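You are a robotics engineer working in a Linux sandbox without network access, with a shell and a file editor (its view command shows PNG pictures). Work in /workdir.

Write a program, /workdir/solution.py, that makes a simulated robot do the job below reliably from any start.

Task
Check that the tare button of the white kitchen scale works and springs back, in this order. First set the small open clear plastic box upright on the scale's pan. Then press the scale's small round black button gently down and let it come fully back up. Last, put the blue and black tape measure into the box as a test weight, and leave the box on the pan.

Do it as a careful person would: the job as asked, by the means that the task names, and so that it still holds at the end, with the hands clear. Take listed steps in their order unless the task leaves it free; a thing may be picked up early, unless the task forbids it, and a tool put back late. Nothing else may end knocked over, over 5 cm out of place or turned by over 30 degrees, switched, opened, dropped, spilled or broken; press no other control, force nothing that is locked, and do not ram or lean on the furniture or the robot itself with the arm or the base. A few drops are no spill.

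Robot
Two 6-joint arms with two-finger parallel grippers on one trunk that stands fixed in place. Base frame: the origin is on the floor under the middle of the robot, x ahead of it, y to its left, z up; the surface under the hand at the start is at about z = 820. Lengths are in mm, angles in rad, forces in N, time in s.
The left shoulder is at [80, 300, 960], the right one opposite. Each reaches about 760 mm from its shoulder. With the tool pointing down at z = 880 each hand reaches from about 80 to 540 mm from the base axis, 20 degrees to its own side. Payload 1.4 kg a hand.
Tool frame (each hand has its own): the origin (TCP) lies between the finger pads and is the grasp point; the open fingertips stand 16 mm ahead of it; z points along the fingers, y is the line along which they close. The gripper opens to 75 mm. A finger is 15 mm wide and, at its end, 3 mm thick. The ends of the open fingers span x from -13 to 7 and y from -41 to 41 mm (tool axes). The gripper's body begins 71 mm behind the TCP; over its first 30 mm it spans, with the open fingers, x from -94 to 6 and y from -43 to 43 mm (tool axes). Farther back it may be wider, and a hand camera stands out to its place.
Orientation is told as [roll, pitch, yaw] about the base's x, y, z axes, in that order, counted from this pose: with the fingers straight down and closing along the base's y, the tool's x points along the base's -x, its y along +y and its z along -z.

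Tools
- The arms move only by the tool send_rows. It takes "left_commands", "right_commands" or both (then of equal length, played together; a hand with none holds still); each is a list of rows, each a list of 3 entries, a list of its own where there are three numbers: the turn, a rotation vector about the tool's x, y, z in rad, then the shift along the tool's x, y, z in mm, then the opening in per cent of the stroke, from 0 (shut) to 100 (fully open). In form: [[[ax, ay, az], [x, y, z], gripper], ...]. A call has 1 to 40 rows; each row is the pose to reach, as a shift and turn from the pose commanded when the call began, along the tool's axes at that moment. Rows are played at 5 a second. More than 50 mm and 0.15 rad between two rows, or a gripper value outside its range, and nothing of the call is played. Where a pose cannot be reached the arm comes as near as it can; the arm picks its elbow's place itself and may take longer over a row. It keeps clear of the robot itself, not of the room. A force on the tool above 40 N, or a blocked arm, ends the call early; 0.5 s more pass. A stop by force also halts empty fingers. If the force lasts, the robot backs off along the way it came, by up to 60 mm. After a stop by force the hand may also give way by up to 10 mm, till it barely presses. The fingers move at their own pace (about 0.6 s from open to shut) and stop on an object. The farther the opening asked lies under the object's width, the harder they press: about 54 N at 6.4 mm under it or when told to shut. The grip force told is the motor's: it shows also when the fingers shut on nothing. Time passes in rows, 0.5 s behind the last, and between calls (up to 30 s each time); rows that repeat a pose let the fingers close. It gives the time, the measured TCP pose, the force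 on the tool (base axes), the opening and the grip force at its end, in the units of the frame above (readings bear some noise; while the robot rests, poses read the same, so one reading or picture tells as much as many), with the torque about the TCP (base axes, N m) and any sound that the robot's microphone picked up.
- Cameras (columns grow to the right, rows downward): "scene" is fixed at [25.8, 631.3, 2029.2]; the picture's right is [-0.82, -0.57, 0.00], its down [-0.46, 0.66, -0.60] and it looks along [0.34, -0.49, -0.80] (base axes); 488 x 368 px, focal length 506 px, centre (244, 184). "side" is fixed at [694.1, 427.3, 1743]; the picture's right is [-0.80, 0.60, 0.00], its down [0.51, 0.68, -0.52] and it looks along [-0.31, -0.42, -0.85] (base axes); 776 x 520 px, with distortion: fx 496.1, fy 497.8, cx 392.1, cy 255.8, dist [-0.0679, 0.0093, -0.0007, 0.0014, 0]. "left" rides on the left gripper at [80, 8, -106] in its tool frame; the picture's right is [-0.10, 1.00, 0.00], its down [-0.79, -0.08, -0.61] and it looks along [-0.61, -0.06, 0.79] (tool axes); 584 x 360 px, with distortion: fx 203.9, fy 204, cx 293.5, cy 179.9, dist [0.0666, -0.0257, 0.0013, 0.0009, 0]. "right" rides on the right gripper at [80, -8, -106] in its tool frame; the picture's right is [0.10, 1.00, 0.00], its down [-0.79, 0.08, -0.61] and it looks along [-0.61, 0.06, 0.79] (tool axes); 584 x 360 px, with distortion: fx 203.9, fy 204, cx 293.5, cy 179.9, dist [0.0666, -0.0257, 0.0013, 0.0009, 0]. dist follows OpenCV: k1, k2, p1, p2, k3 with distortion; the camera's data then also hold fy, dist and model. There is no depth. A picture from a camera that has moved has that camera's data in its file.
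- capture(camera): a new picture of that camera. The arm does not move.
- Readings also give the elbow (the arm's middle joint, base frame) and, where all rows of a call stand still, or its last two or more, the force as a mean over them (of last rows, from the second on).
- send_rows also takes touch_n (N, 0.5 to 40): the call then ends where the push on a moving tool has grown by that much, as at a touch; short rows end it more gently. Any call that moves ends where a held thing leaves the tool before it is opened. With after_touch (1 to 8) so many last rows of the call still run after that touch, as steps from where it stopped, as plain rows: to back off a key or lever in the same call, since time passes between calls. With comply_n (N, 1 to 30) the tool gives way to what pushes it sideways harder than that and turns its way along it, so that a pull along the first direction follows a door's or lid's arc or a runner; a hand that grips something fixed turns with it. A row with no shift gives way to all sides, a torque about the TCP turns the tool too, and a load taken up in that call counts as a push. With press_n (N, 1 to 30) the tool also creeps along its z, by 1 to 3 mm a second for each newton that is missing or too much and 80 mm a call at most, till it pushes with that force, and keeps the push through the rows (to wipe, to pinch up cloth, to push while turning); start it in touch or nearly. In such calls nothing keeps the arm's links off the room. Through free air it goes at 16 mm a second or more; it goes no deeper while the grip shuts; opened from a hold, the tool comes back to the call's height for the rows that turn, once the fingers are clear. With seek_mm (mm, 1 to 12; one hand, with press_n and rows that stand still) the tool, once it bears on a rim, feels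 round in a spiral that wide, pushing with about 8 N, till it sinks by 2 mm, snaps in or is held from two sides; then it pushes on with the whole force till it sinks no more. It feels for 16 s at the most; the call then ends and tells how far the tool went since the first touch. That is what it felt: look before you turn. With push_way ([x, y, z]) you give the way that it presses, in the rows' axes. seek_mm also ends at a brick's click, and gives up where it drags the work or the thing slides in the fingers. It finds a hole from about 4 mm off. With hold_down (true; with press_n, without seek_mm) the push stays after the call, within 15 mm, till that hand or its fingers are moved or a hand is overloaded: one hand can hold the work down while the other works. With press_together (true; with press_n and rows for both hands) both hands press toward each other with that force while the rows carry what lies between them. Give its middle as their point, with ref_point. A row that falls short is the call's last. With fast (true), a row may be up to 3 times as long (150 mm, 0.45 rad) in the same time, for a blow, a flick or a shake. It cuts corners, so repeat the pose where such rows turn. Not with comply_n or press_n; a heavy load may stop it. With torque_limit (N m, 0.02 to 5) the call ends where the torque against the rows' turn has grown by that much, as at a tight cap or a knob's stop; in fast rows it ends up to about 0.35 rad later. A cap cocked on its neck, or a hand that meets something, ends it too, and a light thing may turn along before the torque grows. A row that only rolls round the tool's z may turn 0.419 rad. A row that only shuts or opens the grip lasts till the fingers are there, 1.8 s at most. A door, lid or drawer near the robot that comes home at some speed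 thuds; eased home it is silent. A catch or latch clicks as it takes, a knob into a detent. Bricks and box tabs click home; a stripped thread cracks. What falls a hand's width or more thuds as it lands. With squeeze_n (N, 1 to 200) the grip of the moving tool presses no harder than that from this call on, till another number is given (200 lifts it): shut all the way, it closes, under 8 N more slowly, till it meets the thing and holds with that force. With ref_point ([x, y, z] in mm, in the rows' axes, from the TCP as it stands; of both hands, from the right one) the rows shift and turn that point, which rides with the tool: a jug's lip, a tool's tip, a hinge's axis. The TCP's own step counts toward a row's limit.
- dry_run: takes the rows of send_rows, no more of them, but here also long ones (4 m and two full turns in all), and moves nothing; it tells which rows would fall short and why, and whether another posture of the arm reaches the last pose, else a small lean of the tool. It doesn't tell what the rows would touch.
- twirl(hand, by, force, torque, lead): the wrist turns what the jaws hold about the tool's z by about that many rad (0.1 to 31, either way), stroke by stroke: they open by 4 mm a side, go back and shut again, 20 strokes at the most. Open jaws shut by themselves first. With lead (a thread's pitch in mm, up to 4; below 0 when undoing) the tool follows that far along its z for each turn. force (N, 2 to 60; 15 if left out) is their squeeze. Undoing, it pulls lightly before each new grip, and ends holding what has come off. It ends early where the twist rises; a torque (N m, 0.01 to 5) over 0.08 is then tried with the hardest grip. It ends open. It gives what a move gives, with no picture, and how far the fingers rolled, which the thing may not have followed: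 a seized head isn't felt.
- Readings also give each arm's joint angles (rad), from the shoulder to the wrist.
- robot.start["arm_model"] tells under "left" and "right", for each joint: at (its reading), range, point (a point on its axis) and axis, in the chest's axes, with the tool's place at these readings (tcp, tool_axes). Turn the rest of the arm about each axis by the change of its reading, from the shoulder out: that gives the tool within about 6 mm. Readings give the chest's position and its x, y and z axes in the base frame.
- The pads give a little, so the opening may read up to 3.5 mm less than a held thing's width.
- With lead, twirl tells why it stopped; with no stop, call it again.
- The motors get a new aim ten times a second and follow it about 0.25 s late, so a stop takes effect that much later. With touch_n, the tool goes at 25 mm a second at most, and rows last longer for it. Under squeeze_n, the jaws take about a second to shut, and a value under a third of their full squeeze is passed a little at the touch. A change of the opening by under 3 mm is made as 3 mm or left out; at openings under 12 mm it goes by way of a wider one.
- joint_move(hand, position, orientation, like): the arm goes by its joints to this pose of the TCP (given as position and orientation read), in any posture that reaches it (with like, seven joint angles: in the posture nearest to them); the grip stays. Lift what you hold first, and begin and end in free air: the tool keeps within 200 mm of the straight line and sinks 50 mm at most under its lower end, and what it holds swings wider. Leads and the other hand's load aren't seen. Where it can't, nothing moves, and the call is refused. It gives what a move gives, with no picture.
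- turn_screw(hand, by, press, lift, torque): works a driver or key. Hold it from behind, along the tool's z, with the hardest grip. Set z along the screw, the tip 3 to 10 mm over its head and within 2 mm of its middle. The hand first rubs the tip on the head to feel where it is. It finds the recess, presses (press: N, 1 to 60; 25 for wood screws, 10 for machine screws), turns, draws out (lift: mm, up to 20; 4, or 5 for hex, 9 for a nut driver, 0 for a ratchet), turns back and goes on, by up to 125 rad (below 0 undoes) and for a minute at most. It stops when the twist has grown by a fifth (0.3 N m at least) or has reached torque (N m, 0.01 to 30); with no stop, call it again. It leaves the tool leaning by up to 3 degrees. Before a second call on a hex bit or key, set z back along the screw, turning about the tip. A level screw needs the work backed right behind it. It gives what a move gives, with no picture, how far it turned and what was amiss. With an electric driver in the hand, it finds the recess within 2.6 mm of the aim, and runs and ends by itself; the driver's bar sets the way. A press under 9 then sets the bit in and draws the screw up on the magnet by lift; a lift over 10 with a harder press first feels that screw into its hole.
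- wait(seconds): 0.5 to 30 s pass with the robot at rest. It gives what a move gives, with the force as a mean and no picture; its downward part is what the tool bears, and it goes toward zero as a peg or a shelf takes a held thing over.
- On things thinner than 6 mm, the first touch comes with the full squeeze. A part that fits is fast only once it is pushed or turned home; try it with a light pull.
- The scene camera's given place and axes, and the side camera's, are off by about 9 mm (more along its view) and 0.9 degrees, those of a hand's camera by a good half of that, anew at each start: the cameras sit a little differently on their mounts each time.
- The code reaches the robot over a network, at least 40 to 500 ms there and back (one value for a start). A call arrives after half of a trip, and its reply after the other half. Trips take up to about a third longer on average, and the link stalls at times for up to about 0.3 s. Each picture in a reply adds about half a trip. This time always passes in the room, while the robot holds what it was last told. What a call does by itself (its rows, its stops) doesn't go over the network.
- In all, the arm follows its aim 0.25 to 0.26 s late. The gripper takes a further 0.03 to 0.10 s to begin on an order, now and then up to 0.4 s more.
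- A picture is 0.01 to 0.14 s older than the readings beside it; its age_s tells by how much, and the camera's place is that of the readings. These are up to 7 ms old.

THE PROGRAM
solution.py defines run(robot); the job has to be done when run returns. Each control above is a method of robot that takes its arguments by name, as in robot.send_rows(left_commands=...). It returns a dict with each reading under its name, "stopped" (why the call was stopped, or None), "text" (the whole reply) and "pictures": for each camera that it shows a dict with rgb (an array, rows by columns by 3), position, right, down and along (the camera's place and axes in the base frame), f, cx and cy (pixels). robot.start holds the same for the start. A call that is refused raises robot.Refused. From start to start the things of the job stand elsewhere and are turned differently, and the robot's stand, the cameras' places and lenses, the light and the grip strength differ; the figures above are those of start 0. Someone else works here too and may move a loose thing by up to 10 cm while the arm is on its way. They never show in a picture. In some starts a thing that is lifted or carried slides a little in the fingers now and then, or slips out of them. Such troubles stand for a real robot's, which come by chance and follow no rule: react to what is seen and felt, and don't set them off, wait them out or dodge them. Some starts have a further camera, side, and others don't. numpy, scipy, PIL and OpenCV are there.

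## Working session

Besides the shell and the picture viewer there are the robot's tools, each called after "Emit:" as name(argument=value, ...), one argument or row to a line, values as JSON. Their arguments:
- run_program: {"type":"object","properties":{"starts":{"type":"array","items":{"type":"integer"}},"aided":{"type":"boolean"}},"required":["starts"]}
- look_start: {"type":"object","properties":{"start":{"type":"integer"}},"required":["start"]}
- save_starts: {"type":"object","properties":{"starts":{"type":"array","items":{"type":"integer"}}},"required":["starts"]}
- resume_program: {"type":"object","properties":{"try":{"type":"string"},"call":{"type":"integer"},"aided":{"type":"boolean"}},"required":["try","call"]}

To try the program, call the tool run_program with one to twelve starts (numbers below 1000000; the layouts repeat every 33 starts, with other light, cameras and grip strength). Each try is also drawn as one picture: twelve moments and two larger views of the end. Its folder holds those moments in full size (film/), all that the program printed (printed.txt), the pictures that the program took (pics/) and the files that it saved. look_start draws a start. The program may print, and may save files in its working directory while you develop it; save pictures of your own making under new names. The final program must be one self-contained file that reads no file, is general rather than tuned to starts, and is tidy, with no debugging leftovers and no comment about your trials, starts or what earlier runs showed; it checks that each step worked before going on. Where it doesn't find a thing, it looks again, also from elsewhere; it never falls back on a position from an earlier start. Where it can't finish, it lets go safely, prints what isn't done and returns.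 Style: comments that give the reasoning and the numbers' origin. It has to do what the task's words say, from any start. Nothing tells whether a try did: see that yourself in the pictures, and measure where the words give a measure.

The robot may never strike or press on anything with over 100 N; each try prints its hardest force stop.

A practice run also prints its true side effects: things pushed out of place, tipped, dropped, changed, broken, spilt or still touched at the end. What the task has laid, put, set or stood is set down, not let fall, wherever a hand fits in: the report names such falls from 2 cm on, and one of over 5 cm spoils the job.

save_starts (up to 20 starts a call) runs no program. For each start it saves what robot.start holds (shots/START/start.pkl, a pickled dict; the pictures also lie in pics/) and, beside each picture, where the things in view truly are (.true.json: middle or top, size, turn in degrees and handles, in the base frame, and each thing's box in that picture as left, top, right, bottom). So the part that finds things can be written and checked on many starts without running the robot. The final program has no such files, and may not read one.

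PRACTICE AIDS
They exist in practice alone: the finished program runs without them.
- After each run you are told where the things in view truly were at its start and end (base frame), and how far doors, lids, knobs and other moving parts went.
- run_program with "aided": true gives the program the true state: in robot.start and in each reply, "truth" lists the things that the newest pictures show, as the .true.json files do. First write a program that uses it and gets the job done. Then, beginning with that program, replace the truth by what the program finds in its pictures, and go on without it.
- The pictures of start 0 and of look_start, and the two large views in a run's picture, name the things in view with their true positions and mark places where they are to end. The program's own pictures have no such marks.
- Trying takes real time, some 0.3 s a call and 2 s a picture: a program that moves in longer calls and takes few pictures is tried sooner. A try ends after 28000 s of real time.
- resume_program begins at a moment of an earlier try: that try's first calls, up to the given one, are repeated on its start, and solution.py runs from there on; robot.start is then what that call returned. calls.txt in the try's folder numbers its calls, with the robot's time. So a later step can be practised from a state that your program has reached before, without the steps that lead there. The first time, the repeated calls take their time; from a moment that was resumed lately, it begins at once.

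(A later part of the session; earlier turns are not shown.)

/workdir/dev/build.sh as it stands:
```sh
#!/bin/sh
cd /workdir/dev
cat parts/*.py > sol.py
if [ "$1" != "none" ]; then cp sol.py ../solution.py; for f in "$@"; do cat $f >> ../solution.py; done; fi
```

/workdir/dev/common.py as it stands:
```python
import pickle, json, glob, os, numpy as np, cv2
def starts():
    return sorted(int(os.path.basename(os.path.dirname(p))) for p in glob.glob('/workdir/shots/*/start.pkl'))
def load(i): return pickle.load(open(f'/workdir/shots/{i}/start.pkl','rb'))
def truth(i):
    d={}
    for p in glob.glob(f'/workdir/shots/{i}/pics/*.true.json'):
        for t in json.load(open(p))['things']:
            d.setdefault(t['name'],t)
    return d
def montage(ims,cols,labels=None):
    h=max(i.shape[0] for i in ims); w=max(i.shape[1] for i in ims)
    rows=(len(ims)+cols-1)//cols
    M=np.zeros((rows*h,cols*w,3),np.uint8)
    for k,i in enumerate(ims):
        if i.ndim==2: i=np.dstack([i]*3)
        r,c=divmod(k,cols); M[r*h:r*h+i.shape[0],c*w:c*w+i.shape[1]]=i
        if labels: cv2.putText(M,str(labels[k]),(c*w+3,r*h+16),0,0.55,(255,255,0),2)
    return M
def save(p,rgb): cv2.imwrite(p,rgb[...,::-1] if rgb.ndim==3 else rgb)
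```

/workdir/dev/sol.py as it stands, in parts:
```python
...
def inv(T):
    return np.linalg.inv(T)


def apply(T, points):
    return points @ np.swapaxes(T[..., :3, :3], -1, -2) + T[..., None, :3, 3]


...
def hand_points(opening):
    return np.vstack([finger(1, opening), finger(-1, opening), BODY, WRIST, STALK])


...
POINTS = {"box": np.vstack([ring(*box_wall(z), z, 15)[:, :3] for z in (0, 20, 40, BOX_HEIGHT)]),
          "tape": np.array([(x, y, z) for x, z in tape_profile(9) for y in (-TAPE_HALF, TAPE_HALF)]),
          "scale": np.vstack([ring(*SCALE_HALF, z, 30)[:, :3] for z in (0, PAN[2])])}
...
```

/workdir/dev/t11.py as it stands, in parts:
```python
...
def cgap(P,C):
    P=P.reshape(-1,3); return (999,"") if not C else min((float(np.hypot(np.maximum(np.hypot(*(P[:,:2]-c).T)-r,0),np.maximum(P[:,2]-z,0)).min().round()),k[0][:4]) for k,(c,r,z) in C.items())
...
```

```bash
cd /workdir/dev; cat parts/50_plans.py parts/60_rig.py
```

```text
# ---------------------------------------------------------------- plans
# Pointing straight down a hand reaches some 450 mm from its shoulder, and each
# 10 degrees of tilt add 45 mm. So grips and placings are chosen by search, by a
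# cost in which 1 stands for "noticeably worse".

CLUTTER = 150.0   # what stands about on the top is lower than this
PASS = 18.0       # empty fingertips pass this far above a thing
CARRY_GAP = 28.0  # the arm may sag by a centimetre, and a thing slide by a little more
RISE = 75.0       # room to go straight up from a grip: the deepest one, and PASS, and a way in
TILTS = deg(np.arange(-10, 66, 5))

# aimed and held are tool poses in the thing's frame, before and after the fingers shut.
# The openings are those on the way in, as read while it holds, and just enough to come free.
Grips = collections.namedtuple("Grips", "aimed held cost way_in width let_go")
Plan = collections.namedtuple("Plan", "cost hand grips tool held goal")
NO_PLAN = Plan(np.inf, *[None] * 5)


def reach_cost(hand, tools, rise):
    """Cost of standing at tool poses and of going straight up from them."""
    room = np.minimum(*(joint_room(inverse(hand, shift(0, 0, z) @ tools)) for z in (-5, rise)))
    return tight_cost(room, 0.05, 0.35)


def tight_cost(room, least, ample):
    return np.where(room > least, 2 * (np.maximum(ample - room, 0) / (ample - least)) ** 2, np.inf)


def overhang_cost(points, edge):
    """Cost of low parts of the hand that reach out past x = edge, where other things may stand."""
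    return (np.minimum(points[..., 0] - edge, TABLE + CLUTTER - points[..., 2]).max(-1).clip(0) / 25) ** 2


def cheapest(cost, count):
    """Indices of the lowest finite costs."""
    return np.unravel_index(np.argsort(cost, axis=None)[:min(np.isfinite(cost).sum(), count)], cost.shape)


def top_of(thing, T):
    return apply(T, POINTS[thing])[..., 2].max(-1)


def above(tool, height):
    """The tool raised until its fingertips are at this height."""
    return shift(0, 0, height - apply(tool, finger(1, 0))[:, 2].min()) @ tool


def hover(tool):
    """A little higher and drawn back, so that the hand's camera has the place in full view."""
    return shift(*(15 * UP - 75 * tool[:3, 2] * [1, 1, 0])) @ tool


def box_grips():
    """Pinches of a wall, square to its slope. Deep ones outlast a slide in the fingers."""
    wall, along, flip, tilt, depth = grid(np.arange(4), np.linspace(-1, 1, 5), [0, np.pi], TILTS, [16, 26])
    axis = 1 - wall % 2
    z = BOX_HEIGHT - depth
    out = np.choose(axis, box_wall(z)[:2])
    slope = np.arctan2((BOX_TOP - BOX_FOOT)[axis], BOX_HEIGHT)
    # A tilted finger lies across the wall from its tip, 16 mm ahead of the TCP, to where it passes the rim.
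    run = (depth + 14) * np.tan(tilt)
    straight = (BOX_TOP - BOX_TOP[2])[1 - axis] - 10 - np.abs(run) / 2
    x = along * straight.clip(0) + np.cos(flip) * (run / 2 - 11 * np.tan(tilt))
    grips = turn(2, wall * np.pi / 2) @ shift(x, out, z) @ turn(0, -slope) @ turn(2, flip) @ pointing(tilt)
    cost = 0.3 * (1 - axis) + 0.3 * along ** 2 + ((tilt - deg(25)) / deg(35)) ** 2 + (26 - depth) / 10
    return Grips(grips, grips, cost, 50, 6, 26)


def standing_grips():
    """Grips of both faces, with the tips near the hub. Fingers that come in askew right the case between them."""
    flip, tilt, side, deeper = grid([0, np.pi], TILTS, deg(np.arange(-30, 31, 10)), [0, 8])
    at = shift(*TAPE_HUB) @ turn(2, flip)
    held = at @ shift(0, 0, 30 - deeper - 16 * np.cos(tilt)) @ pointing(tilt)
    cost = (side / deg(14)) ** 2 + ((tilt - deg(20)) / deg(40)) ** 2 + (8 - deeper) / 16
    return Grips(at @ turn(0, side) @ inv(at) @ held, held, cost, STROKE, 32, 42)


def lying_grips():
    """Grips across the hub of a tape measure that has toppled, with the tips 9 mm over what it lies on."""
    quarter, tilt = grid(np.arange(4), TILTS)
    held = inv(LYING) @ placed(0, 0, 9 - TAPE_HALF + 16 * np.cos(tilt), quarter * np.pi / 2) @ pointing(tilt)
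    return Grips(held, held, ((tilt - deg(10)) / deg(30)) ** 2, STROKE, 66, STROKE)


GRIPS = {"box": box_grips(), "standing": standing_grips(), "lying": lying_grips()}


def stance(thing, T):
    return "box" if thing == "box" else "standing" if lean_of(T) < deg(45) else "lying"


def box_goals(things):
    """The box on the pan, turned any way, and off its middle only where the arm needs it.

    The cost includes that of then bringing the tape measure into it.
    """
    pan = things["scale"] @ shift(*PAN)
    yaws = deg(np.arange(0, 180, 10))
    x, y, flip, k = grid([0, -10], [-10, 0, 10], [0, np.pi], np.arange(len(yaws)))
    cost = (x ** 2 + y ** 2) / 10 ** 2
    if "tape" in things:
        cost += np.array([min(plan_move("tape", {**things, "box": pan @ turn(2, a)}).cost, 40) for a in yaws])[k]
    return pan @ placed(x, y, 0, flip + yaws[k]), cost


def standing_goals(things):
    """The tape measure in the box, about in line with it. Set on a corner it rocks onto its foot."""
    x, flip, skew, pitch = grid([-30, -15, 0, 15, 30], [0, np.pi], deg([-12, -6, 0, 6, 12]), deg([-16, -8, 0, 8, 16]))
    goals = things["box"] @ resting("tape", placed(x, 0, 0, flip + skew) @ turn(1, pitch), BOX_FLOOR)
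    room = gap("box", things["box"], apply(goals, POINTS["tape"])).min(-1)
    return goals, (x / 25) ** 2 + (skew / deg(12)) ** 2 + (pitch / deg(7)) ** 2 + tight_cost(room, 1, 10)


def lying_goals(things):
    """Lying, it fills the width of the box's floor, so the fingers go in along the box."""
    x, quarter, roll = grid([-15, 0, 15], np.arange(4), deg([-16, -8, 0, 8, 16]))
    goals = things["box"] @ resting("tape", shift(x, 0, 0) @ turn(0, roll) @ turn(2, quarter * np.pi / 2) @ LYING, BOX_FLOOR)
    return goals, (x / 25) ** 2 + (roll / deg(12)) ** 2


GOALS = {"box": box_goals, "standing": standing_goals, "lying": lying_goals}


def plan_move(thing, things):
    """The cheapest way to take a thing and bring it to its place."""
    at = things[thing]
    grips, goals = GRIPS[stance(thing, at)], GOALS[stance(thing, at)](things)
    tools = at @ grips.aimed
    points = apply(tools, hand_points(grips.way_in))
    cost = (grips.cost + tight_cost(clearance(points, others(things, thing)), 5, 22)
            + tight_cost(gap(thing, at, points).min(-1), 2, 8)
            + overhang_cost(points, apply(at, POINTS[thing])[:, 0].max()))
    return min((plan_placing(thing, things, hand, grips, cost + reach_cost(hand, tools, RISE), goals) for hand in HANDS),
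               key=lambda plan: plan.cost)


def plan_placing(thing, things, hand, grips, cost, goals):
    """The cheapest pair of one of the grips, at these costs, and one of the goals."""
    usable, = cheapest(cost, 120)
    goals, goal_cost = (part[np.isfinite(goals[1])] for part in goals)
    puts = goals @ grips.held[usable, None]
    spin = np.arccos(np.clip((goals[:, :3, :3] * things[thing][:3, :3]).sum((1, 2)) / 2 - 0.5, -1, 1))
    rise = RISE if thing == "box" else BOX_HEIGHT + CARRY_GAP
    cost = cost[usable, None] + goal_cost + (spin / deg(120)) ** 2 + reach_cost(hand, puts, rise)
    i, j = cheapest(cost, 500)
    room = clearance(apply(puts[i, j], hand_points(grips.let_go)), others(things, thing))
    cost = cost[i, j] + tight_cost(room, 0, 20 if thing == "box" else 7)
    for k in cheapest(cost, 20)[0]:
        grip = usable[i[k]]
        plan = Plan(cost[k], hand, grips, things[thing] @ grips.aimed[grip], grips.held[grip], goals[j[k]])
        joints = inverse(hand, carry_way(thing, things, plan) @ plan.held)
        if joint_room(joints).min() > 0 and np.abs(np.diff(joints, axis=0)).max(initial=0) < 1:
            return plan
    return NO_PLAN


def carry_way(thing, things, plan):
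    """The thing's poses, 20 mm apart, from above its place to above its goal, no higher than is needed.

    Other things stand behind the scale, so it is first drawn in to the goal's
    distance, and turned only then.
    """
    start = plan.tool @ inv(plan.held)
    a, b = start[:3, 3], plan.goal[:3, 3]
    corner = np.array([min(a[0], b[0]), a[1], a[2]])
    way = [pose(start[:3, :3], p) for p in np.linspace(a, corner, int((a[0] - corner[0]) / 20) + 1)]
    spin = six(inv(start) @ plan.goal) * [0, 0, 0, 1, 1, 1]
    steps = int(max(np.linalg.norm(b - corner) / 20, np.linalg.norm(spin) / 0.1)) + 1
    way += [pose((start @ nudge(spin * s))[:3, :3], corner + (b - corner) * s) for s in np.linspace(0, 1, steps + 1)[1:]]
    way = within_reach(plan.hand, np.array(way) @ plan.held) @ inv(plan.held)
    points = apply(way, POINTS[thing]) * [1, 1, 0]
    floor = np.full(len(way), TABLE)
    for name, T in others(things, thing).items():
        near = gap(name, T, points + UP * (middle(name, T)[2] - 5)).min(-1) < 30
        floor[near] = np.maximum(floor[near], top_of(name, T))
    # It rises in good time, by 20 mm a step, and stays up.
    index = np.arange(len(way))
    floor = (floor - 20 * (index - index[:, None]).clip(0)).max(1)
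    return resting(thing, way, floor + CARRY_GAP)


def within_reach(hand, tools):
    """Tilts each tool outward about its TCP, as far as the elbow needs it."""
    out = tools[:, :3, 3] - shoulder(hand)
    at = placed(*tools[:, :3, 3].T, np.arctan2(out[:, 1], out[:, 0]))
    tilted = at @ turn(1, -deg(np.arange(30)))[:, None] @ inv(at) @ tools
    bent = inverse(hand, tilted)[..., 2] > FOREARM_BEND + 0.25
    return tilted[bent.argmax(0), np.arange(len(tools))]


FINGERTIP = np.array([5.0, 0.0, 15.5])  # the corner of the shut fingers that is lowest when they are tilted


def plan_press(things):
    """The hand and its pose with the fingertip on the button, well clear of the box."""
    button = apply(things["scale"], BUTTON[None])[0]
    swing, tilt = grid(deg(np.arange(-45, 46, 15)), TILTS)
    options = []
    for hand in HANDS:
        to = button - shoulder(hand)
        tools = placed(*button, np.arctan2(to[1], to[0]) + swing) @ pointing(tilt) @ shift(*-FINGERTIP)
        cost = (reach_cost(hand, tools, RISE) + ((tilt - deg(20)) / deg(25)) ** 2 + (swing / deg(45)) ** 2
                + tight_cost(clearance(apply(tools, hand_points(0)), others(things, "scale")), 8, 20))
        options.append(NO_PLAN._replace(cost=cost.min(), hand=hand, tool=tools[cost.argmin()]))
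    return min(options, key=lambda plan: plan.cost)


# ---------------------------------------------------------------- moving and looking
# All poses and postures outside this class are true ones, in the calibrated frame.

PARKED = np.array([-0.9, 0.0, 1.63, 1.28, np.pi / 2, 0.0])  # high and swung out, clear of the top
BRISK, STEADY, SLOW = 30.0, 18.0, 6.0                        # mm a row
MAX_ROWS = 40


class Rig:
    def __init__(self, robot):
        self.robot, self.now = robot, robot.start
        self.first = {name: View(name, picture) for name, picture in robot.start["pictures"].items()}
        self.fixed = [name for name in self.first if name not in HANDS]
        self.cal = Calibration({name: inv(read_pose(self.now, name)) @ view.given if name in HANDS else view.given
                                for name, view in self.first.items()})
        self.opening = dict.fromkeys(HANDS, STROKE)  # as ordered

    def joints(self, hand):
        return inverse(hand, read_pose(self.now, hand))

    def posture(self, hand):
        return self.joints(hand) + self.cal.offsets(hand)

    def tool(self, hand):
        return forward(hand, self.posture(hand))

    def width(self, hand):
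        return self.now[hand + "_gripper_width"]

    def send(self, hand, steps, **options):
        """Plays rows of six numbers, shift first. Any early stop is a setback."""
        rows = [[step[3:].tolist(), step[:3].tolist(), 100 * self.opening[hand] / STROKE] for step in steps]
        try:
            self.now = self.robot.send_rows(**{hand + "_commands": rows}, **options)
        except self.robot.Refused as reason:
            raise Setback(f"a move of the {hand} arm was refused: {reason}") from reason
        if self.now["stopped"]:
            raise Setback(f"the {hand} arm stopped: {self.now['stopped']}")

    def edge(self, hand, step):
        """Shifts the pose commanded by a small step in the base frame, and rests there to feel the force."""
        row = np.r_[self.tool(hand)[:3, :3].T @ step, 0, 0, 0]
        self.send(hand, [row / 2] + [row] * 4)

    def follow(self, hand, postures, pace):
        """Goes through postures at an even pace, easing in and out.

        Rows count from the pose commanded, and are reckoned from the pose read.
        So the lag that the soft joints have now is made up for, and a move that
        turns back on the last one ends short of its goal, not beyond it.
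        """
        corners = np.vstack([self.posture(hand), postures]) - self.cal.offsets(hand)
        path = np.vstack([np.linspace(a, b, 10, endpoint=False) for a, b in zip(corners, corners[1:])] + [corners[-1:]])
        tools = forward(hand, path)
        steps = six(inv(tools[:-1]) @ tools[1:])
        # A turn of 1 rad counts as 270 mm, which keeps a brisk row under 0.15 rad.
        length = np.r_[0, np.maximum(np.linalg.norm(steps[:, :3], axis=1), 270 * np.linalg.norm(steps[:, 3:], axis=1)).cumsum()]
        gains = np.r_[0.3, 0.6, np.ones(max(int(length[-1] / pace), 0)), 0.6, 0.3]
        marks = np.r_[gains.cumsum() / gains.sum(), 1] * length[-1]
        aims = forward(hand, np.transpose([np.interp(marks, length, joint) for joint in path.T]))
        for part in np.array_split(aims, -(-len(aims) // MAX_ROWS)):
            self.send(hand, six(inv(read_pose(self.now, hand)) @ part))

    def straight(self, hand, goal, pace):
        here = self.tool(hand)
        self.follow(hand, inverse(hand, between(here, goal, np.linspace(0, 1, int(apart(here, goal) / 15) + 2)[1:])), pace)

    def settle(self, hand, goal, tolerance=2.0):
        """Makes up for the joints' friction."""
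        for _ in range(3):
            if apart(self.tool(hand), goal) > tolerance:
                self.straight(hand, goal, SLOW)

    def lift(self, hand, height):
        """Goes straight up, if the TCP is lower than this. Friction swallows up to 30 mm of the first move."""
        goal = shift(0, 0, height - self.tool(hand)[2, 3]) @ self.tool(hand)
        for _ in range(4):
            if self.tool(hand)[2, 3] < height - 6:
                self.straight(hand, goal, 1.5 * SLOW)

    def lower(self, hand, goal):
        """Goes down to a goal by short moves until it is there or something bears it. Gives the height left.

        The arm yields by 2 to 6 mm for each newton, so a touch shows less in the
        force than in moves that fall short. What they have wound up is taken
        back, or the hand would dive as soon as it lets go.
        """
        behind, slack = 0.0, 50.0  # at first the joints' friction has to be overcome
        for _ in range(25):
            here = self.tool(hand)
            if here[2, 3] < goal[2, 3] + 2 or behind > slack:
                break
            aim, = between(here, goal, [min(1, 14 / apart(here, goal))])
            self.straight(hand, aim, SLOW)
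            asked, made = here[2, 3] - aim[2, 3], here[2, 3] - self.tool(hand)[2, 3]
            behind, slack = (0.0, 14.0) if made > max(0.7 * asked, 5) else (behind + asked - made, slack)
        if behind > 4:
            self.edge(hand, min(behind, 25) * UP)
        return self.tool(hand)[2, 3] - goal[2, 3]

    def travel(self, hand, goal, opening=STROKE):
        """Takes the empty hand to a posture, lifted at the shoulder over all that stands on the top."""
        way = np.linspace(self.posture(hand), goal, 16)
        lifted = way - np.arange(0, 0.6, 0.02)[:, None, None] * np.eye(6)[1]
        high = apply(forward(hand, lifted), hand_points(STROKE))[..., 2].min(-1) > TABLE + CLUTTER - 5
        self.opening[hand] = opening
        self.follow(hand, np.vstack([lifted[high.argmax(0), np.arange(len(way))], goal]), BRISK)

    def park(self, hand):
        if np.abs(self.joints(hand) - PARKED).max() > 0.1:
            self.travel(hand, PARKED + self.cal.offsets(hand))

    def grip(self, hand, opening, **options):
        self.opening[hand] = opening
        self.send(hand, np.zeros((5, 6)), **options)

    def look(self, name):
        view = View(name, self.robot.capture(camera=name)["pictures"][name])
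        view.joints = self.joints(name) if name in HANDS else None
        view.T = self.cal.camera(view)
        parts = [arm_parts(hand, self.posture(hand), self.width(hand))[:3 if hand == name else None] for hand in HANDS]
        view.hide(parts[0] + parts[1], 5)
        return view

    def viewpoint(self, hand, points, before, variety):
        """A posture from which the hand's camera sees the points large and whole.

        variety is the worth of being unlike the postures before.
        """
        to = points.mean(0) - shoulder(hand)
        swing, short, z, tilt, side, roll = grid(deg([-24, -12, 0, 12, 24]), np.arange(60, 300, 45), [165, 195, 235],
                                                 deg(np.arange(0, 45, 10)), deg([-22, 0, 22]), deg(np.arange(-90, 91, 30)))
        out = np.maximum(np.hypot(to[0], to[1]) - short, 260)
        tools = (placed(*shoulder(hand)[:2], TABLE, np.arctan2(to[1], to[0]) + swing) @ shift(out, 0, z)
                 @ pointing(tilt, side) @ turn(2, roll))
        postures = inverse(hand, tools)
        usable = (joint_room(postures) > 0.12) & (apply(tools, hand_points(STROKE)[::3])[..., 2].min(-1) > TABLE + CLUTTER - 5)
        postures, cameras = postures[usable], tools[usable] @ self.cal.mount(hand)
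        lens = self.first[hand]
        lens.hide(arm_parts(hand, inverse(hand, read_pose(self.robot.start, hand)), STROKE)[:3], 5)
        room = cv2.distanceTransform(lens.free.astype(np.uint8), cv2.DIST_L2, 3)
        seen = sample(np.minimum(room, 30) / 30, lens.pixels(apply(inv(cameras), points)))
        ray = cameras[:, :3, 3] - points.mean(0)
        distance = np.linalg.norm(ray, axis=1)
        score = 4 * seen.mean(1) + seen.min(1) + 1.5 * ray[:, 2] / distance - distance / 250
        if before:
            unlike = np.linalg.norm((postures[:, None] - before) * [2, 1, 1, 1, 2, 0.8], axis=-1).min(1)
            score += variety * np.minimum(unlike, 1.5)
        return postures[score.argmax()]
```

```bash
cd /workdir/dev; cat parts/65_load.py parts/70_job.py; cat log.py; cat t11.py
```

```text
class Load:
    """A thing in a hand, watched for sliding."""

    def __init__(self, rig, thing, plan):
        self.rig, self.thing, self.plan, self.hand = rig, thing, plan, plan.hand
        self.held = plan.held
        self.width = rig.width(self.hand)

    def pose(self):
        return self.rig.tool(self.hand) @ inv(self.held)

    def gone(self):
        return self.rig.width(self.hand) < 0.7 * self.plan.grips.width

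    def loose(self):
        """Whether only the fingertips still hold it, or it hangs askew."""
        T, tool = self.pose(), self.rig.tool(self.hand)
        planned = self.plan.tool @ inv(self.plan.held)
        top = middle(self.thing, T)[2] + top_of(self.thing, planned) - middle(self.thing, planned)[2]
        turned = np.linalg.norm(six(inv(self.held) @ self.plan.held)[3:])
        return above(tool, top)[2, 3] - tool[2, 3] < 14 or turned > deg(12)

    def watch(self):
        """Follows a slide, where the fingers felt one or the picture clearly shows one."""
        if self.gone():
            raise Setback(f"the {self.thing} slipped out of the fingers")
        views, T, width = [self.rig.look(self.hand)], self.pose(), self.rig.width(self.hand)
        tcp = shift(*self.rig.tool(self.hand)[:3, 3])
        swing = 0.06 if self.thing == "box" else 0.02  # a pinched wall can pivot, a gripped case hardly
        same = refine(self.thing, views, T, [2, 2, 2, 0.015, 0.015, 0.015], tcp)
        slid = max((refine(self.thing, views, shift(0, 0, -down) @ T, [3, 3, 7, swing, swing, 0.02], tcp) for down in (9, 28)),
                   key=lambda T: agreement(self.thing, views, T))
        margin = 0.0 if abs(width - self.width) > 0.4 else 0.08
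        if agreement(self.thing, views, slid) > agreement(self.thing, views, same) + margin:
            self.held = inv(slid) @ self.rig.tool(self.hand)
        self.width = width

    def carry(self, poses):
        """Takes it through a few poses, and makes up for the arm's sag."""
        self.rig.follow(self.hand, inverse(self.hand, poses @ self.held), STEADY)
        self.rig.lift(self.hand, (poses[-1] @ self.held)[2, 3])
        self.watch()

    def set_down(self, goal):
        """Lowers it until it rests. It may have slid less than it seemed, so the first grip sets the depth."""
        put = goal @ self.held
        slid = max(put[2, 3] - (goal @ self.plan.held)[2, 3], 0)
        return self.rig.lower(self.hand, shift(0, 0, -slid - 3) @ put) < slid + 15

    def let_go(self, height):
        """Opens the fingers and draws them straight up to this height."""
        self.rig.grip(self.hand, self.plan.grips.let_go)
        self.rig.lift(self.hand, above(self.rig.tool(self.hand), height)[2, 3])


# ---------------------------------------------------------------- the job

SQUEEZE = {"box": 35, "tape": 50}  # N: the thin wall gets less than the solid case
ON_PAN = 22.0                      # this far off the pan's middle, nine tenths of the box's floor are still on it
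STEPS = 16                         # three are needed; the rest are for setbacks


class Job:
    def __init__(self, robot):
        self.rig = Rig(robot)
        self.things = {}    # poses as last seen, or as expected
        self.known = set()  # seen from close by, and not touched since
        self.doubted = {}   # where each thing was expected when it last seemed to have been moved
        self.wide = []      # pictures of the whole top
        self.clicks = 0
        self.tared = False

    # ---- looking

    def use(self, hand):
        """Only one hand at a time is over the top."""
        for other in HANDS:
            if other != hand:
                self.rig.park(other)

    def look_at(self, hand, points, before=(), variety=0.7):
        self.use(hand)
        self.rig.travel(hand, self.rig.viewpoint(hand, points, [view.joints for view in before], variety))
        return self.rig.look(hand)

    def fixed_views(self):
        return [self.rig.look(name) for name in self.rig.fixed]

    def survey(self):
        """New pictures of the whole top: each hand's of its half, from new places, and the fixed cameras'."""
        views = []
        for hand, y in itertools.product(HANDS, (400, 230, 60)):
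            patch = block((450, 700), (-SIDE[hand] * y - 90, -SIDE[hand] * y + 90), [TABLE])
            views.append(self.look_at(hand, patch, [view for view in self.wide + views if view.name == hand]))
        self.use(None)
        return views + self.fixed_views()

    def calibrate(self):
        """Finds the scale, and from seven unlike pictures of it with each hand, where the hands truly are."""
        rig, cal = self.rig, self.rig.cal
        for hand in HANDS:  # the hands start low: up first, then aside
            rig.lift(hand, rig.tool(hand)[2, 3] + 70)
        self.use(None)
        self.wide = self.fixed_views()
        self.search_scale(self.wide)
        for hand in HANDS:
            views, misses = [], 0
            while len(cal.views(hand)) < 7:
                if len(views) == 16:
                    raise GiveUp(f"the {hand} hand's camera does not show the scale")
                views.append(self.look_at(hand, apply(cal.scales[-1], POINTS["scale"]), views, 1.5))
                fit = match_scale(views[-1], cal.scales[-1], deg(4 if cal.views(hand) else 9))
                misses = 0 if fit else misses + 1
                if fit:
                    cal.add(views[-1], fit)
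                elif misses % 3 == 0:
                    self.use(None)
                    self.search_scale(self.fixed_views())
            self.wide += views
        self.things["scale"] = cal.scales[-1]

    def search_scale(self, views):
        """Starts the calibration anew from where these pictures, or else new ones, show the scale."""
        for _ in range(3):
            fits = [(view, fit) for view in views if (fit := search_scale(view))]
            for count, (view, fit) in enumerate(fits):
                self.rig.cal.add(view, fit, moved=count == 0)
            if fits:
                return
            views = self.wide = self.survey()
        raise GiveUp("the scale is not to be seen")

    def follow_scale(self, views):
        """Notes where the scale stands if it has been moved, and tells whether it has."""
        scale = self.things["scale"]
        for view in views:
            fit = match_scale(view, scale, deg(2)) or search_scale(view, around(scale, 130))
            if fit:
                seen = standing_scale(view, fit)
                if apart(seen, scale) < 10 and abs(wrap(yaw_of(seen) - yaw_of(scale))) < deg(4):
                    return False
                self.things["scale"] = seen
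                return True
        return False

    def inspect(self, thing, T):
        """Takes pairs of close pictures until one shows the thing where it was aimed at."""
        views = []
        for _ in range(3):
            hand = "left" if T[1, 3] > 0 else "right"
            for _ in range(2):
                views.append(self.look_at(hand, apply(T, POINTS[thing]), [view for view in views if view.name == hand]))
            if apart(T, self.things["scale"]) < 150:
                self.follow_scale(views[-2:])
            found = locate(thing, views[-2:], around(T, 130), self.things)[0]
            if agreement(thing, views[-2:], found) < CHANCE + 0.1:
                break
            if recognised(thing, views[-2:], found) and np.linalg.norm(middle(thing, found) - middle(thing, T)) < 50:
                self.things[thing] = found
                return True
            T = found
        return False

    def find(self, thing):
        """Looks where the thing is expected, then wherever pictures of the whole top suggest it."""
        expected = self.things.pop(thing, None)
        if expected is not None and self.inspect(thing, expected):
            return
        for attempt in range(3):
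            if attempt or expected is not None:
                self.wide = self.survey()
            tried = []
            for guess in locate(thing, self.wide, WORK_AREA, self.things)[:3]:
                if all(apart(guess, T) > 60 for T in tried) and self.inspect(thing, guess):
                    return
                tried.append(guess)
        raise GiveUp(f"the {thing} is not to be seen")

    def check(self, thing, hand):
        """Makes sure that nobody has moved a thing while the hand was on its way.

        An alarm that close pictures have since proved false is not raised again.
        """
        T, views = self.things[thing], [self.rig.look(hand)]
        if thing == "scale":
            moved = self.follow_scale(self.fixed_views())
        elif thing in self.doubted and apart(self.doubted[thing], T) < 8:
            moved = False
        else:
            moved = shifted(thing, views + self.fixed_views(), T)
        if moved:
            self.doubted[thing] = T
            raise Setback(f"the {thing} seems to have been moved")

    # ---- handling

    def take(self, thing, plan):
        rig, hand = self.rig, plan.hand
        over = above(plan.tool, top_of(thing, self.things[thing]) + PASS)
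        self.use(hand)
        rig.travel(hand, inverse(hand, hover(over)), plan.grips.way_in)
        self.check(thing, hand)
        rig.straight(hand, over, STEADY)
        rig.settle(hand, over, 5)
        self.check(thing, hand)
        if rig.lower(hand, plan.tool) > 8:
            raise Setback(f"something is in the fingers' way to the {thing}")
        rig.settle(hand, plan.tool, 3)
        rig.grip(hand, 0, squeeze_n=SQUEEZE[thing])
        if not 0.7 * plan.grips.width < rig.width(hand) < plan.grips.width + 6:
            rig.grip(hand, plan.grips.way_in)
            raise Setback(f"the fingers did not shut on the {thing}")
        return Load(rig, thing, plan)

    def move(self, thing):
        """Takes a thing to its place, 40 mm at a time: one that has slipped must not be dragged along."""
        plan = plan_move(thing, self.things)
        if plan is NO_PLAN:
            raise GiveUp(f"no hand can bring the {thing} to its place")
        way = carry_way(thing, self.things, plan)
        pieces, passed = np.split(way, np.arange(1, len(way), 2)), []
        load = self.take(thing, plan)
        self.known -= {thing, "box"}
        try:
            for piece in pieces:
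                passed.append(piece)
                load.carry(piece)
                # Past half way, going on is the shorter way for a loose tape measure.
                if load.loose() and (thing == "box" or len(passed) < len(pieces) / 2):
                    raise Setback(f"the {thing} has slid to the fingertips")
            self.rig.settle(plan.hand, way[-1] @ load.held, 3)
            self.check("scale" if thing == "box" else "box", plan.hand)
            if not load.set_down(plan.goal):
                raise Setback(f"something is in the {thing}'s way down")
        except Setback:
            self.put_back(load, passed)
            raise
        finally:
            self.things[thing] = landed(thing, load.pose(), self.things)
            load.let_go(max(top_of(name, T) for name, T in self.things.items()) + PASS)

    def put_back(self, load, passed):
        """Sets a load down without harm: back where it came from, or a loose box right where it is."""
        if load.gone():
            return
        if load.thing == "box" and load.loose():
            points = apply(load.pose(), POINTS["box"])
            drop = (points[:, 2] - ground(points, others(self.things, "box"))).min()
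            load.set_down(shift(0, 0, -drop) @ load.pose())
            return
        self.rig.lift(load.hand, (passed[-1][-1] @ load.held)[2, 3])
        for piece in reversed(passed):
            load.carry(piece[::-1])
        load.set_down(self.things[load.thing])

    def press(self):
        """Presses the button with the shut fingers and lets it come up. The scale tares as it does."""
        rig, plan = self.rig, plan_press(self.things)
        if plan.cost == np.inf:
            raise GiveUp("no hand can get at the button")
        hand, waiting = plan.hand, hover(shift(0, 0, 50) @ plan.tool)
        self.use(hand)
        rig.travel(hand, inverse(hand, waiting), 0)
        self.check("box", hand)
        view = rig.look(hand)
        fit = match_scale(view, self.things["scale"], deg(3))
        if self.follow_scale([view]) or not fit:
            raise Setback("the scale is not where it was")
        # The button is only 18 mm wide: aim at it as this camera sees it from here.
        button = apply(view.T @ inv(fit[0]), BUTTON[None])[0]
        tool = shift(*button - apply(plan.tool, FINGERTIP[None])[0]) @ plan.tool
        rig.straight(hand, shift(0, 0, 25) @ tool, STEADY)
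        rig.straight(hand, shift(0, 0, 9) @ tool, SLOW / 2)
        rig.settle(hand, shift(0, 0, 9) @ tool, 1.5)
        self.clicks += self.push(hand, button)
        rig.lift(hand, tool[2, 3] + 30)
        rig.straight(hand, waiting, STEADY)
        view = rig.look(hand)
        fit = match_scale(view, self.things["scale"], deg(3))
        if fit and shows_zero(view, fit[0]):
            print("The tare button sprang back, and the display shows zero.")
        elif self.clicks >= 2:
            print("The tare button clicks, but the display is not seen to show zero.")
        else:
            raise Setback("the display does not show zero")
        self.tared = True

    def push(self, hand, button):
        """Edges down until the button is at the end of its travel; tells whether it clicked.

        Each step of 2 mm adds under 1 N. The click comes half way down, and the
        rest of the way takes up to 3 N more.
        """
        rig, enough, clicked = self.rig, None, False
        for _ in range(45):
            off = button - apply(rig.tool(hand), FINGERTIP[None])[0]
            rig.edge(hand, np.r_[np.clip(off[:2] - np.clip(off[:2], -1.5, 1.5), -1.5, 1.5), -2.0])
            force = rig.now[hand + "_mean force"][2]
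            if not clicked and "click" in rig.now.get("heard", ""):
                enough, clicked = force + 3.0, True
            elif enough is None and off[2] > -3:
                enough = force + 12.0  # far more than such a button needs, yet gentle
            if enough is not None and force > enough or off[2] > 8:
                break
        return clicked

    # ---- the order of things

    def off_pan(self):
        """How far the box is from the pan's middle; without end if it does not stand level on the scale."""
        box = inv(self.things["scale"]) @ self.things["box"]
        level = lean_of(box) < deg(4) and abs(box[2, 3] - PAN[2]) < 5
        return np.linalg.norm(box[:2, 3] - PAN[:2]) if level else np.inf

    def filled(self):
        x, y, z = apply(inv(self.things["box"]), middle("tape", self.things["tape"])[None])[0]
        return rounded(x, y, *BOX_FOOT) < 0 and z < BOX_HEIGHT

    def step(self):
        """Does what is due next, by what is seen; tells whether the job is done."""
        for thing in ("box", "tape"):
            if thing not in self.known:
                self.find(thing)
                self.known.add(thing)
        if self.filled() and self.tared and self.off_pan() < 2 * ON_PAN:
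            return True
        if self.off_pan() > ON_PAN or plan_move("tape", self.things) is NO_PLAN:
            self.tared &= self.filled()  # an empty box that is set down anew is tared anew
            self.move("box")
        elif not self.tared:
            self.press()
        else:
            self.move("tape")
        return False

    def back_off(self):
        """Takes any low hand straight up, clear of the box on the scale."""
        for hand in HANDS:
            self.rig.lift(hand, above(self.rig.tool(hand), TABLE + PAN[2] + BOX_HEIGHT + PASS)[2, 3])

    def work(self):
        self.calibrate()
        for _ in range(STEPS):
            try:
                if self.step():
                    return
            except Setback as reason:
                print(f"Looking again, because {reason}.")
                self.known.clear()
                self.back_off()
        raise GiveUp("too many attempts have failed")

    def undone(self):
        placed_well = "box" in self.things and self.off_pan() < 2 * ON_PAN
        steps = {"the box is not on the pan": placed_well, "the button has not been pressed": self.tared,
                 "the tape measure is not in the box": {"box", "tape"} <= self.known and self.filled()}
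        return "; ".join(text for text, done in steps.items() if not done)


def run(robot):
    job = Job(robot)
    try:
        job.work()
        print("Done: the box is on the pan, tared, with the tape measure in it.")
    except (GiveUp, Setback) as reason:
        print(f"Not finished, because {reason}: {job.undone()}.")
    try:
        job.back_off()
        job.use(None)
    except Setback as reason:
        print(f"The hands are not parked, because {reason}.")


# ======== DEV: logging
import pickle as _pickle, sys as _sys, time as _time, traceback as _tb
np.set_printoptions(precision=1, suppress=True, linewidth=200)
LOG = {"views": [], "notes": [], "moves": []}
TRUTH = {}
NAMES = {"box": "small lidded box", "tape": "tape measure", "scale": "kitchen scale", "button": "kitchen scale tare button"}
def note(*a):
    LOG["notes"].append(" ".join(str(x) for x in a))
def _stack():
    f, out = _sys._getframe(2), []
    while f and len(out) < 6:
        out.append(f.f_code.co_name); f = f.f_back
    return out
class _Proxy:
    def __init__(s, robot): s._r = robot; s.start = robot.start; s.Refused = robot.Refused; s.cap = None; s.n = 0; s._see(robot.start)
    def _see(s, r):
        for t in r.get("truth") or []: TRUTH[t["name"]] = t
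    def __getattr__(s, k):
        def call(**kw):
            r = getattr(s._r, k)(**kw); s._see(r); s.n += 1
            if k == "capture": s.cap = r
            else: LOG["moves"].append((s.n, k, kw, {a: b for a, b in r.items() if a not in ("pictures", "truth")}, _stack()))
            return r
        return call
_look = Rig.look
def _look2(self, name):
    v = _look(self, name); r = self.robot.cap
    v.id = len(LOG["views"])
    LOG["views"].append(dict(name=name, pic={k: (cv2.imencode(".png", x)[1] if k == "rgb" else x) for k, x in r["pictures"][name].items()}, call=self.robot.n,
        now={a: b for a, b in self.now.items() if a not in ("pictures", "truth")}, truth=r.get("truth"), T=v.T, free=np.packbits(v.free > .5), joints=v.joints, stack=_stack(),
        scale=self.cal.scales[-1] if self.cal.scales else None, tools={h: self.tool(h) for h in HANDS}, opening=dict(self.opening)))
    return v
Rig.look = _look2
JOB = []
_init = Job.__init__
def _init2(self, robot): _init(self, robot); JOB.append(self)
Job.__init__ = _init2
_run = run
def run(robot):
    t0 = _time.process_time()
    try: _run(_Proxy(robot))
    except Exception: print(_tb.format_exc()[-900:])
    cal = JOB[0].rig.cal
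    LOG.update(error=cal.error, nominal=cal.nominal, scales=cal.scales, things=JOB[0].things, cpu=_time.process_time() - t0, start={a: b for a, b in robot.start.items() if a != "pictures"})
    _pickle.dump(LOG, open("log.pkl", "wb")); open("notes.txt", "w").write("\n".join(LOG["notes"]))
from common import *; from sol import *
import time,sys,glob,json
np.set_printoptions(precision=1,suppress=True,linewidth=200)
def world(i):
    t=truth(i); p=t['kitchen scale pan']['top']
    return {'scale':placed(p[0]-18,p[1],TABLE,0.),'box':placed(*t['small lidded box']['centre'][:2],TABLE,deg(t['small lidded box']['yaw'])),'tape':placed(*t['tape measure']['centre'][:2],TABLE,deg(t['tape measure']['yaw']))}
def clutter(i):
    C={}
    for p in glob.glob(f'/workdir/shots/{i}/pics/*.true.json'):
        for t in json.load(open(p))['things']:
            if t['name'] in('thread cone','wide funnel','glass storage jar','lid'): C[(t['name'],*t['centre'][:2])]=(t['centre'][:2],t['size'][0]/2,t['foot_top_z'][1])
    return C
def cgap(P,C):
    P=P.reshape(-1,3); return (999,"") if not C else min((float(np.hypot(np.maximum(np.hypot(*(P[:,:2]-c).T)-r,0),np.maximum(P[:,2]-z,0)).min().round()),k[0][:4]) for k,(c,r,z) in C.items())
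def tl(T): return round(float(np.degrees(np.arccos(-T[2,2]))))

def show(th,W,C):
    p=plan_move(th,W)
    if p.hand is None: return None,f'{th} NO PLAN'
    way=carry_way(th,W,p); put=p.goal@p.held; ref=W['scale']@shift(*PAN) if th=='box' else W['box']
    return p,f"{th} {p.cost:.1f} {p.hand[0]} tilt {tl(p.tool)}/{tl(put)} side {np.degrees(np.arcsin(p.tool[2,1])):.0f} at {p.held[:2,3].round()} yaw {np.degrees(wrap(yaw_of(p.goal),np.pi)):.0f} spin {np.degrees(wrap(yaw_of(p.goal)-yaw_of(W[th]))):.0f} off {(inv(ref)@p.goal)[:2,3].round()} gap {cgap(apply(way@inv(p.held),POINTS[th]),C)[0]:.0f} {cgap(apply(np.concatenate([way,[p.tool,put]]),hand_points(OPEN[th])),C)[0]:.0f}"
if __name__=='__main__':
  for i in starts()[:31]:
    W=world(i); C=clutter(i); t0=time.time()
    p,s=show('box',W,C)
    if p: W['box']=p.goal; s+=' | '+show('tape',W,C)[1]
    print(i,s,f'{time.time()-t0:.1f}')
```

```bash
cd /workdir/dev; export OMP_NUM_THREADS=1; python - <<'E'
s=open('t11.py').read()
s=s.replace("cgap(apply(way@inv(p.held),POINTS[th]),C)[0]:.0f} {cgap(apply(np.concatenate([way,[p.tool,put]]),hand_points(OPEN[th])),C)[0]:.0f}","cgap(apply(way,POINTS[th]),C)[0]:.0f} {cgap(apply(np.concatenate([way@p.held,[p.tool,put]]),hand_points(p.grips.way_in)),C)[0]:.0f} n{len(way)}")
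open('t11.py','w').write(s)
E
./build.sh none; time python t11.py
```

```text
0 box 2.8 r tilt 46/46 side -8 at [ -9. -39.] yaw -80 spin 31 off [0. 0.] gap 60 99 n17 | tape 2.0 l tilt 41/40 side 10 at [0. 0.] yaw -80 spin -5 off [0. 0.] gap 90 62 n16 0.8
1 box 1.5 r tilt 41/41 side -8 at [ -8. -39.] yaw 20 spin -35 off [0. 0.] gap 31 92 n13 | tape 0.7 l tilt 40/40 side 0 at [0. 0.] yaw 20 spin 11 off [0. 0.] gap 80 77 n16 0.6
2 box 3.2 r tilt 41/41 side -8 at [ 8. 39.] yaw 50 spin 0 off [0. 0.] gap 43 105 n14 | tape 2.6 r tilt 56/55 side -10 at [0. 0.] yaw 50 spin 5 off [0. 0.] gap 88 68 n10 0.6
3 box 7.2 r tilt 56/56 side -10 at [76. -6.] yaw -30 spin 48 off [-10.   0.] gap 217 246 n17 | tape 2.6 l tilt 60/60 side 0 at [0. 0.] yaw -30 spin -64 off [15.  0.] gap 113 116 n13 0.4
4 box 4.2 r tilt 36/36 side 8 at [  6. -39.] yaw -30 spin -28 off [0. 0.] gap 31 76 n15 | tape 3.5 l tilt 31/30 side 10 at [0. 0.] yaw -30 spin 67 off [0. 0.] gap 81 85 n15 0.6
5 box 1.8 r tilt 46/46 side 8 at [ 5. 39.] yaw -10 spin -56 off [0. 0.] gap 34 96 n14 | tape 0.6 l tilt 40/40 side 0 at [0. 0.] yaw -10 spin -13 off [-0.  0.] gap 84 98 n11 0.8
6 box 2.8 r tilt 41/41 side 8 at [-8. 39.] yaw -30 spin 29 off [0. 0.] gap 999 999 n15 | tape 2.1 l tilt 51/50 side 10 at [0. 0.] yaw -30 spin 40 off [0. 0.] gap 999 999 n20 0.5
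7 box 1.3 r tilt 26/26 side 8 at [-4. 39.] yaw -40 spin -14 off [0. 0.] gap 272 315 n12 | tape 0.7 l tilt 40/40 side 0 at [0. 0.] yaw -40 spin -8 off [0. 0.] gap 132 109 n15 0.6
8 box 3.8 r tilt 46/46 side -8 at [-20.  39.] yaw 30 spin -59 off [0. 0.] gap 36 117 n14 | tape 2.3 l tilt 56/55 side -10 at [0. 0.] yaw 30 spin -40 off [0. 0.] gap 82 73 n14 0.7
9 box 3.4 r tilt 46/46 side 8 at [20. 39.] yaw 10 spin 36 off [0. 0.] gap 154 240 n17 | tape 2.3 l tilt 51/50 side -10 at [0. 0.] yaw 10 spin -62 off [ 0. -0.] gap 195 206 n16 0.7
10 box 2.5 r tilt 31/31 side 8 at [  5. -39.] yaw -30 spin -48 off [0. 0.] gap 35 89 n12 | tape 1.8 l tilt 50/50 side 0 at [0. 0.] yaw -30 spin 26 off [0. 0.] gap 81 88 n13 0.8
11 box 1.4 r tilt 46/46 side 8 at [  9. -39.] yaw 10 spin 5 off [0. 0.] gap 35 73 n18 | tape 0.7 l tilt 35/35 side 0 at [0. 0.] yaw 10 spin 36 off [ 0. -0.] gap 55 32 n14 0.6
12 box 1.6 r tilt 41/41 side -8 at [ 8. 39.] yaw -70 spin 24 off [0. 0.] gap 51 95 n13 | tape 0.9 l tilt 35/35 side 0 at [0. 0.] yaw -70 spin -67 off [0. 0.] gap 86 62 n19 0.7
13 box 4.0 r tilt 36/36 side 8 at [  6. -39.] yaw -40 spin -38 off [0. 0.] gap 33 94 n16 | tape 3.3 l tilt 56/55 side 10 at [0. 0.] yaw -40 spin 45 off [0. 0.] gap 80 81 n16 0.9
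14 box 4.0 r tilt 31/31 side 8 at [-5. 39.] yaw -40 spin -12 off [0. 0.] gap 34 84 n17 | tape 3.4 l tilt 51/50 side 10 at [0. 0.] yaw -40 spin 48 off [0. 0.] gap 80 82 n10 0.6
15 box 3.8 r tilt 46/46 side 8 at [  9. -39.] yaw -20 spin -50 off [0. 0.] gap 32 86 n17 | tape 2.9 l tilt 27/25 side 10 at [0. 0.] yaw -20 spin 69 off [-0.  0.] gap 83 90 n14 0.9
17 box 5.9 r tilt 46/46 side 8 at [  9. -39.] yaw 30 spin 68 off [0. 0.] gap 999 999 n18 | tape 4.9 r tilt 53/50 side -20 at [0. 0.] yaw 30 spin -31 off [0. 0.] gap 999 999 n12 0.3
18 box 2.9 r tilt 36/36 side 8 at [  6. -39.] yaw -30 spin -53 off [0. 0.] gap 30 91 n15 | tape 2.1 l tilt 41/40 side 10 at [0. 0.] yaw -30 spin 47 off [-0.  0.] gap 81 89 n14 0.8
19 box 2.0 r tilt 26/26 side 8 at [-4. 39.] yaw -30 spin 7 off [0. 0.] gap 284 329 n16 | tape 1.4 l tilt 55/55 side 0 at [0. 0.] yaw -30 spin -22 off [0. 0.] gap 177 182 n15 0.7
20 box 1.9 r tilt 26/26 side 8 at [-4. 39.] yaw -10 spin 62 off [0. 0.] gap 251 295 n14 | tape 1.1 l tilt 45/45 side 0 at [0. 0.] yaw -10 spin -10 off [0. 0.] gap 258 262 n9 0.8
21 box 2.3 r tilt 26/26 side -8 at [ -4. -39.] yaw 40 spin 48 off [0. 0.] gap 299 300 n11 | tape 1.6 r tilt 41/40 side -10 at [0. 0.] yaw 40 spin -20 off [0. 0.] gap 259 260 n8 0.6
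22 box 1.5 r tilt 36/36 side 8 at [-6. 39.] yaw -20 spin 40 off [0. 0.] gap 215 268 n18 | tape 0.8 l tilt 45/45 side 0 at [0. 0.] yaw -20 spin -4 off [0. 0.] gap 233 227 n14 0.8
23 box 3.1 r tilt 41/41 side 10 at [74.  8.] yaw -60 spin 68 off [0. 0.] gap 180 201 n16 | tape 1.8 l tilt 51/50 side 10 at [0. 0.] yaw -60 spin -2 off [0. 0.] gap 20 29 n20 0.5
24 box 2.6 l tilt 46/46 side 8 at [-9. 39.] yaw -10 spin 65 off [0. 0.] gap 38 87 n13 | tape 1.6 l tilt 41/40 side -10 at [0. 0.] yaw -10 spin -52 off [-0.  0.] gap 57 64 n14 0.5
25 box 3.0 r tilt 41/41 side 8 at [-8. 39.] yaw -40 spin 53 off [0. 0.] gap 242 288 n19 | tape 2.1 l tilt 46/45 side 10 at [0. 0.] yaw -40 spin 35 off [0. 0.] gap 260 230 n11 0.9
26 box 2.9 r tilt 46/46 side 8 at [ -5. -39.] yaw -10 spin -65 off [0. 0.] gap 142 141 n13 | tape 1.4 l tilt 55/55 side 0 at [0. 0.] yaw -10 spin -5 off [0. 0.] gap 213 217 n11 1.0
27 box 2.2 r tilt 46/46 side -8 at [  5. -39.] yaw 40 spin 3 off [0. 0.] gap 27 96 n16 | tape 1.4 r tilt 55/55 side 0 at [0. 0.] yaw 40 spin 12 off [0. 0.] gap 194 193 n9 0.8
29 box 2.5 r tilt 41/41 side 8 at [  8. -39.] yaw -40 spin 39 off [0. 0.] gap 35 95 n20 | tape 1.8 l tilt 41/40 side 10 at [0. 0.] yaw -40 spin 26 off [0. 0.] gap 80 81 n13 0.9
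30 box 2.4 r tilt 46/46 side 8 at [ 5. 39.] yaw -20 spin -25 off [0. 0.] gap 80 139 n11 | tape 1.5 l tilt 55/55 side 0 at [0. 0.] yaw -20 spin -42 off [0. 0.] gap 213 222 n15 0.9
31 box 2.8 r tilt 46/46 side -8 at [ 9. 39.] yaw -80 spin 9 off [0. 0.] gap 35 79 n17 | tape 2.0 l tilt 41/40 side 10 at [0. 0.] yaw -80 spin -1 off [0. 0.] gap 90 65 n14 0.9
32 box 3.0 r tilt 41/41 side 8 at [-8. 39.] yaw -20 spin -25 off [0. 0.] gap 329 377 n17 | tape 2.3 l tilt 60/60 side 0 at [0. 0.] yaw -20 spin -21 off [15.  0.] gap 231 238 n12 0.8
real	0m22.546s
user	0m19.200s
sys	0m3.261s
```

```bash
cd /workdir/dev; cat logs.py common.py cache3.py e5.py; ls /workdir; ls /workdir/runs 2>/dev/null | head -50
```

```text
from common import *; from sol import *
import time,sys,glob,json,os
np.set_printoptions(precision=1,suppress=True,linewidth=200)
NAMES = {"box": "small lidded box", "tape": "tape measure", "scale": "kitchen scale", "button": "kitchen scale tare button"}
def log(run): return pickle.load(open(f'/workdir/runs/{run}/log.pkl','rb'))
def runs(*pats): return sorted((os.path.basename(os.path.dirname(p)) for pat in pats for p in glob.glob(f'/workdir/runs/{pat}/log.pkl')),key=lambda r:(r[:3],int(r.split('start')[1].split('_')[0])))
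def calof(L):
    c=Calibration(L['nominal']); c.error=L['error']; c.scales=L['scales']; return c
def view(L,k,final=True):
    r=L['views'][k]; p=dict(r['pic']); p['rgb']=cv2.imdecode(p['rgb'],1); v=View(r['name'],p); v.joints=r['joints']; v.T=calof(L).camera(v) if final else r['T']
    v.free=np.unpackbits(r['free'])[:v.grey.size].reshape(v.grey.shape).astype(np.float32); v.id=k; v.rec=r; return v
def truth_at(L,k):
    d={}
    for r in [L['start']]+L['views'][:k+1]:
        for t in r.get('truth') or []: d[t['name']]=t
    return d
def true_pose(L,k,thing):
    d=truth_at(L,k); s=d[NAMES['scale']]; t=d[NAMES[thing]]
    D=L['scales'][-1]@inv(placed(*s['centre'][:2],TABLE,deg(s['yaw']+90)))
    return D@placed(*t['centre'][:2],t['centre'][2]-{'box':30.5,'tape':33.3}[thing],deg(t['yaw'])),t['tilt']
import pickle, json, glob, os, numpy as np, cv2
def starts():
    return sorted(int(os.path.basename(os.path.dirname(p))) for p in glob.glob('/workdir/shots/*/start.pkl'))
def load(i): return pickle.load(open(f'/workdir/shots/{i}/start.pkl','rb'))
def truth(i):
    d={}
    for p in glob.glob(f'/workdir/shots/{i}/pics/*.true.json'):
        for t in json.load(open(p))['things']:
            d.setdefault(t['name'],t)
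    return d
def montage(ims,cols,labels=None):
    h=max(i.shape[0] for i in ims); w=max(i.shape[1] for i in ims)
    rows=(len(ims)+cols-1)//cols
    M=np.zeros((rows*h,cols*w,3),np.uint8)
    for k,i in enumerate(ims):
        if i.ndim==2: i=np.dstack([i]*3)
        r,c=divmod(k,cols); M[r*h:r*h+i.shape[0],c*w:c*w+i.shape[1]]=i
        if labels: cv2.putText(M,str(labels[k]),(c*w+3,r*h+16),0,0.55,(255,255,0),2)
    return M
def save(p,rgb): cv2.imwrite(p,rgb[...,::-1] if rgb.ndim==3 else rgb)
from logs import *
# collect labelled close views
C=[]
for r in runs(*sys.argv[1:]):
    L=log(r); N=[n.split() for n in L['notes']]
    ref=[(int(n[1]),n[2],n[3]) for n in N if n[0]=='refine']
    finds=[k for k,v in enumerate(L['views']) if '_find' in v['stack']]; finds=list(zip(finds[::2],finds[1::2])); names=[n[1] for n in N if n[0]=='find']
    def V(k):
        v=view(L,k); v.tool=v.rec['tools'][v.name]; v.rec=None; return v
    for (a,b),th in zip(finds,names):
        G,_=true_pose(L,b,th); C.append(dict(run=r,th=th,kind='find'+'P'*int(G[2,3]>TABLE+10),vs=[V(a),V(b)],G=G))
    for th in('box','tape'):
        tk=[k for k,f,t in ref if f=='take' and t==th][-3:]
        if len(tk)<3: continue
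        for nm,k in zip(('hover','48','grasp'),tk): C.append(dict(run=r,th=th,kind=nm,vs=[V(k)],G=true_pose(L,k,th)[0]))
        mv=[k for k,f,t in ref if f=='move' and t==th]; tool=L['views'][tk[-1]]['tools'][L['views'][tk[-1]]['name']]; held=inv(tool)@true_pose(L,tk[-1],th)[0]
        for nm,k in zip(('lift','carried','down'),mv):
            G,tilt=true_pose(L,k,th); v=V(k); P=v.tool
            if abs(wrap(yaw_of(G)-yaw_of(P@held)))>1.5: G=G@turn(2,np.pi)
            C.append(dict(run=r,th=th,kind=nm,vs=[v],G=G,tilt=tilt,guess=P@held))
    if th!='tape' or len(tk)<3 or len(mv)<2: continue
    k=mv[1]; v=V(k); v.free*=1-v.cover([apply(true_pose(L,k,'tape')[0],POINTS['tape'])],8)
    C.append(dict(run=r,th='box',kind='under',vs=[v],G=true_pose(L,k,'box')[0]))
pickle.dump(C,open('close.pkl','wb')); print(len(C))
from e4 import *
C=pickle.load(open('close.pkl','rb')); M=tape_tubes(Q0); CFG.update(rounds=10,tries=150,elite=18)
for g,mix in eval(sys.argv[1]):
    print(g,mix); sol.MATCH['tape']=lambda v,T:tmatch(v,T,M,g,mix); evaluate('tape',C)
dev
pics
runs
shots
solution.py
start0
003_start0
004_start0
004_start1
004_start2
004_start5
005_start0
005_start1
005_start2
006_start10
006_start11
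006_start12
006_start13
006_start14
006_start3
006_start4
006_start5
006_start6
006_start7
006_start8
006_start9
007_start15
007_start17
007_start18
007_start19
007_start20
007_start21
007_start22
007_start23
007_start24
007_start25
007_start26
007_start27
008_start15
009_start26
```

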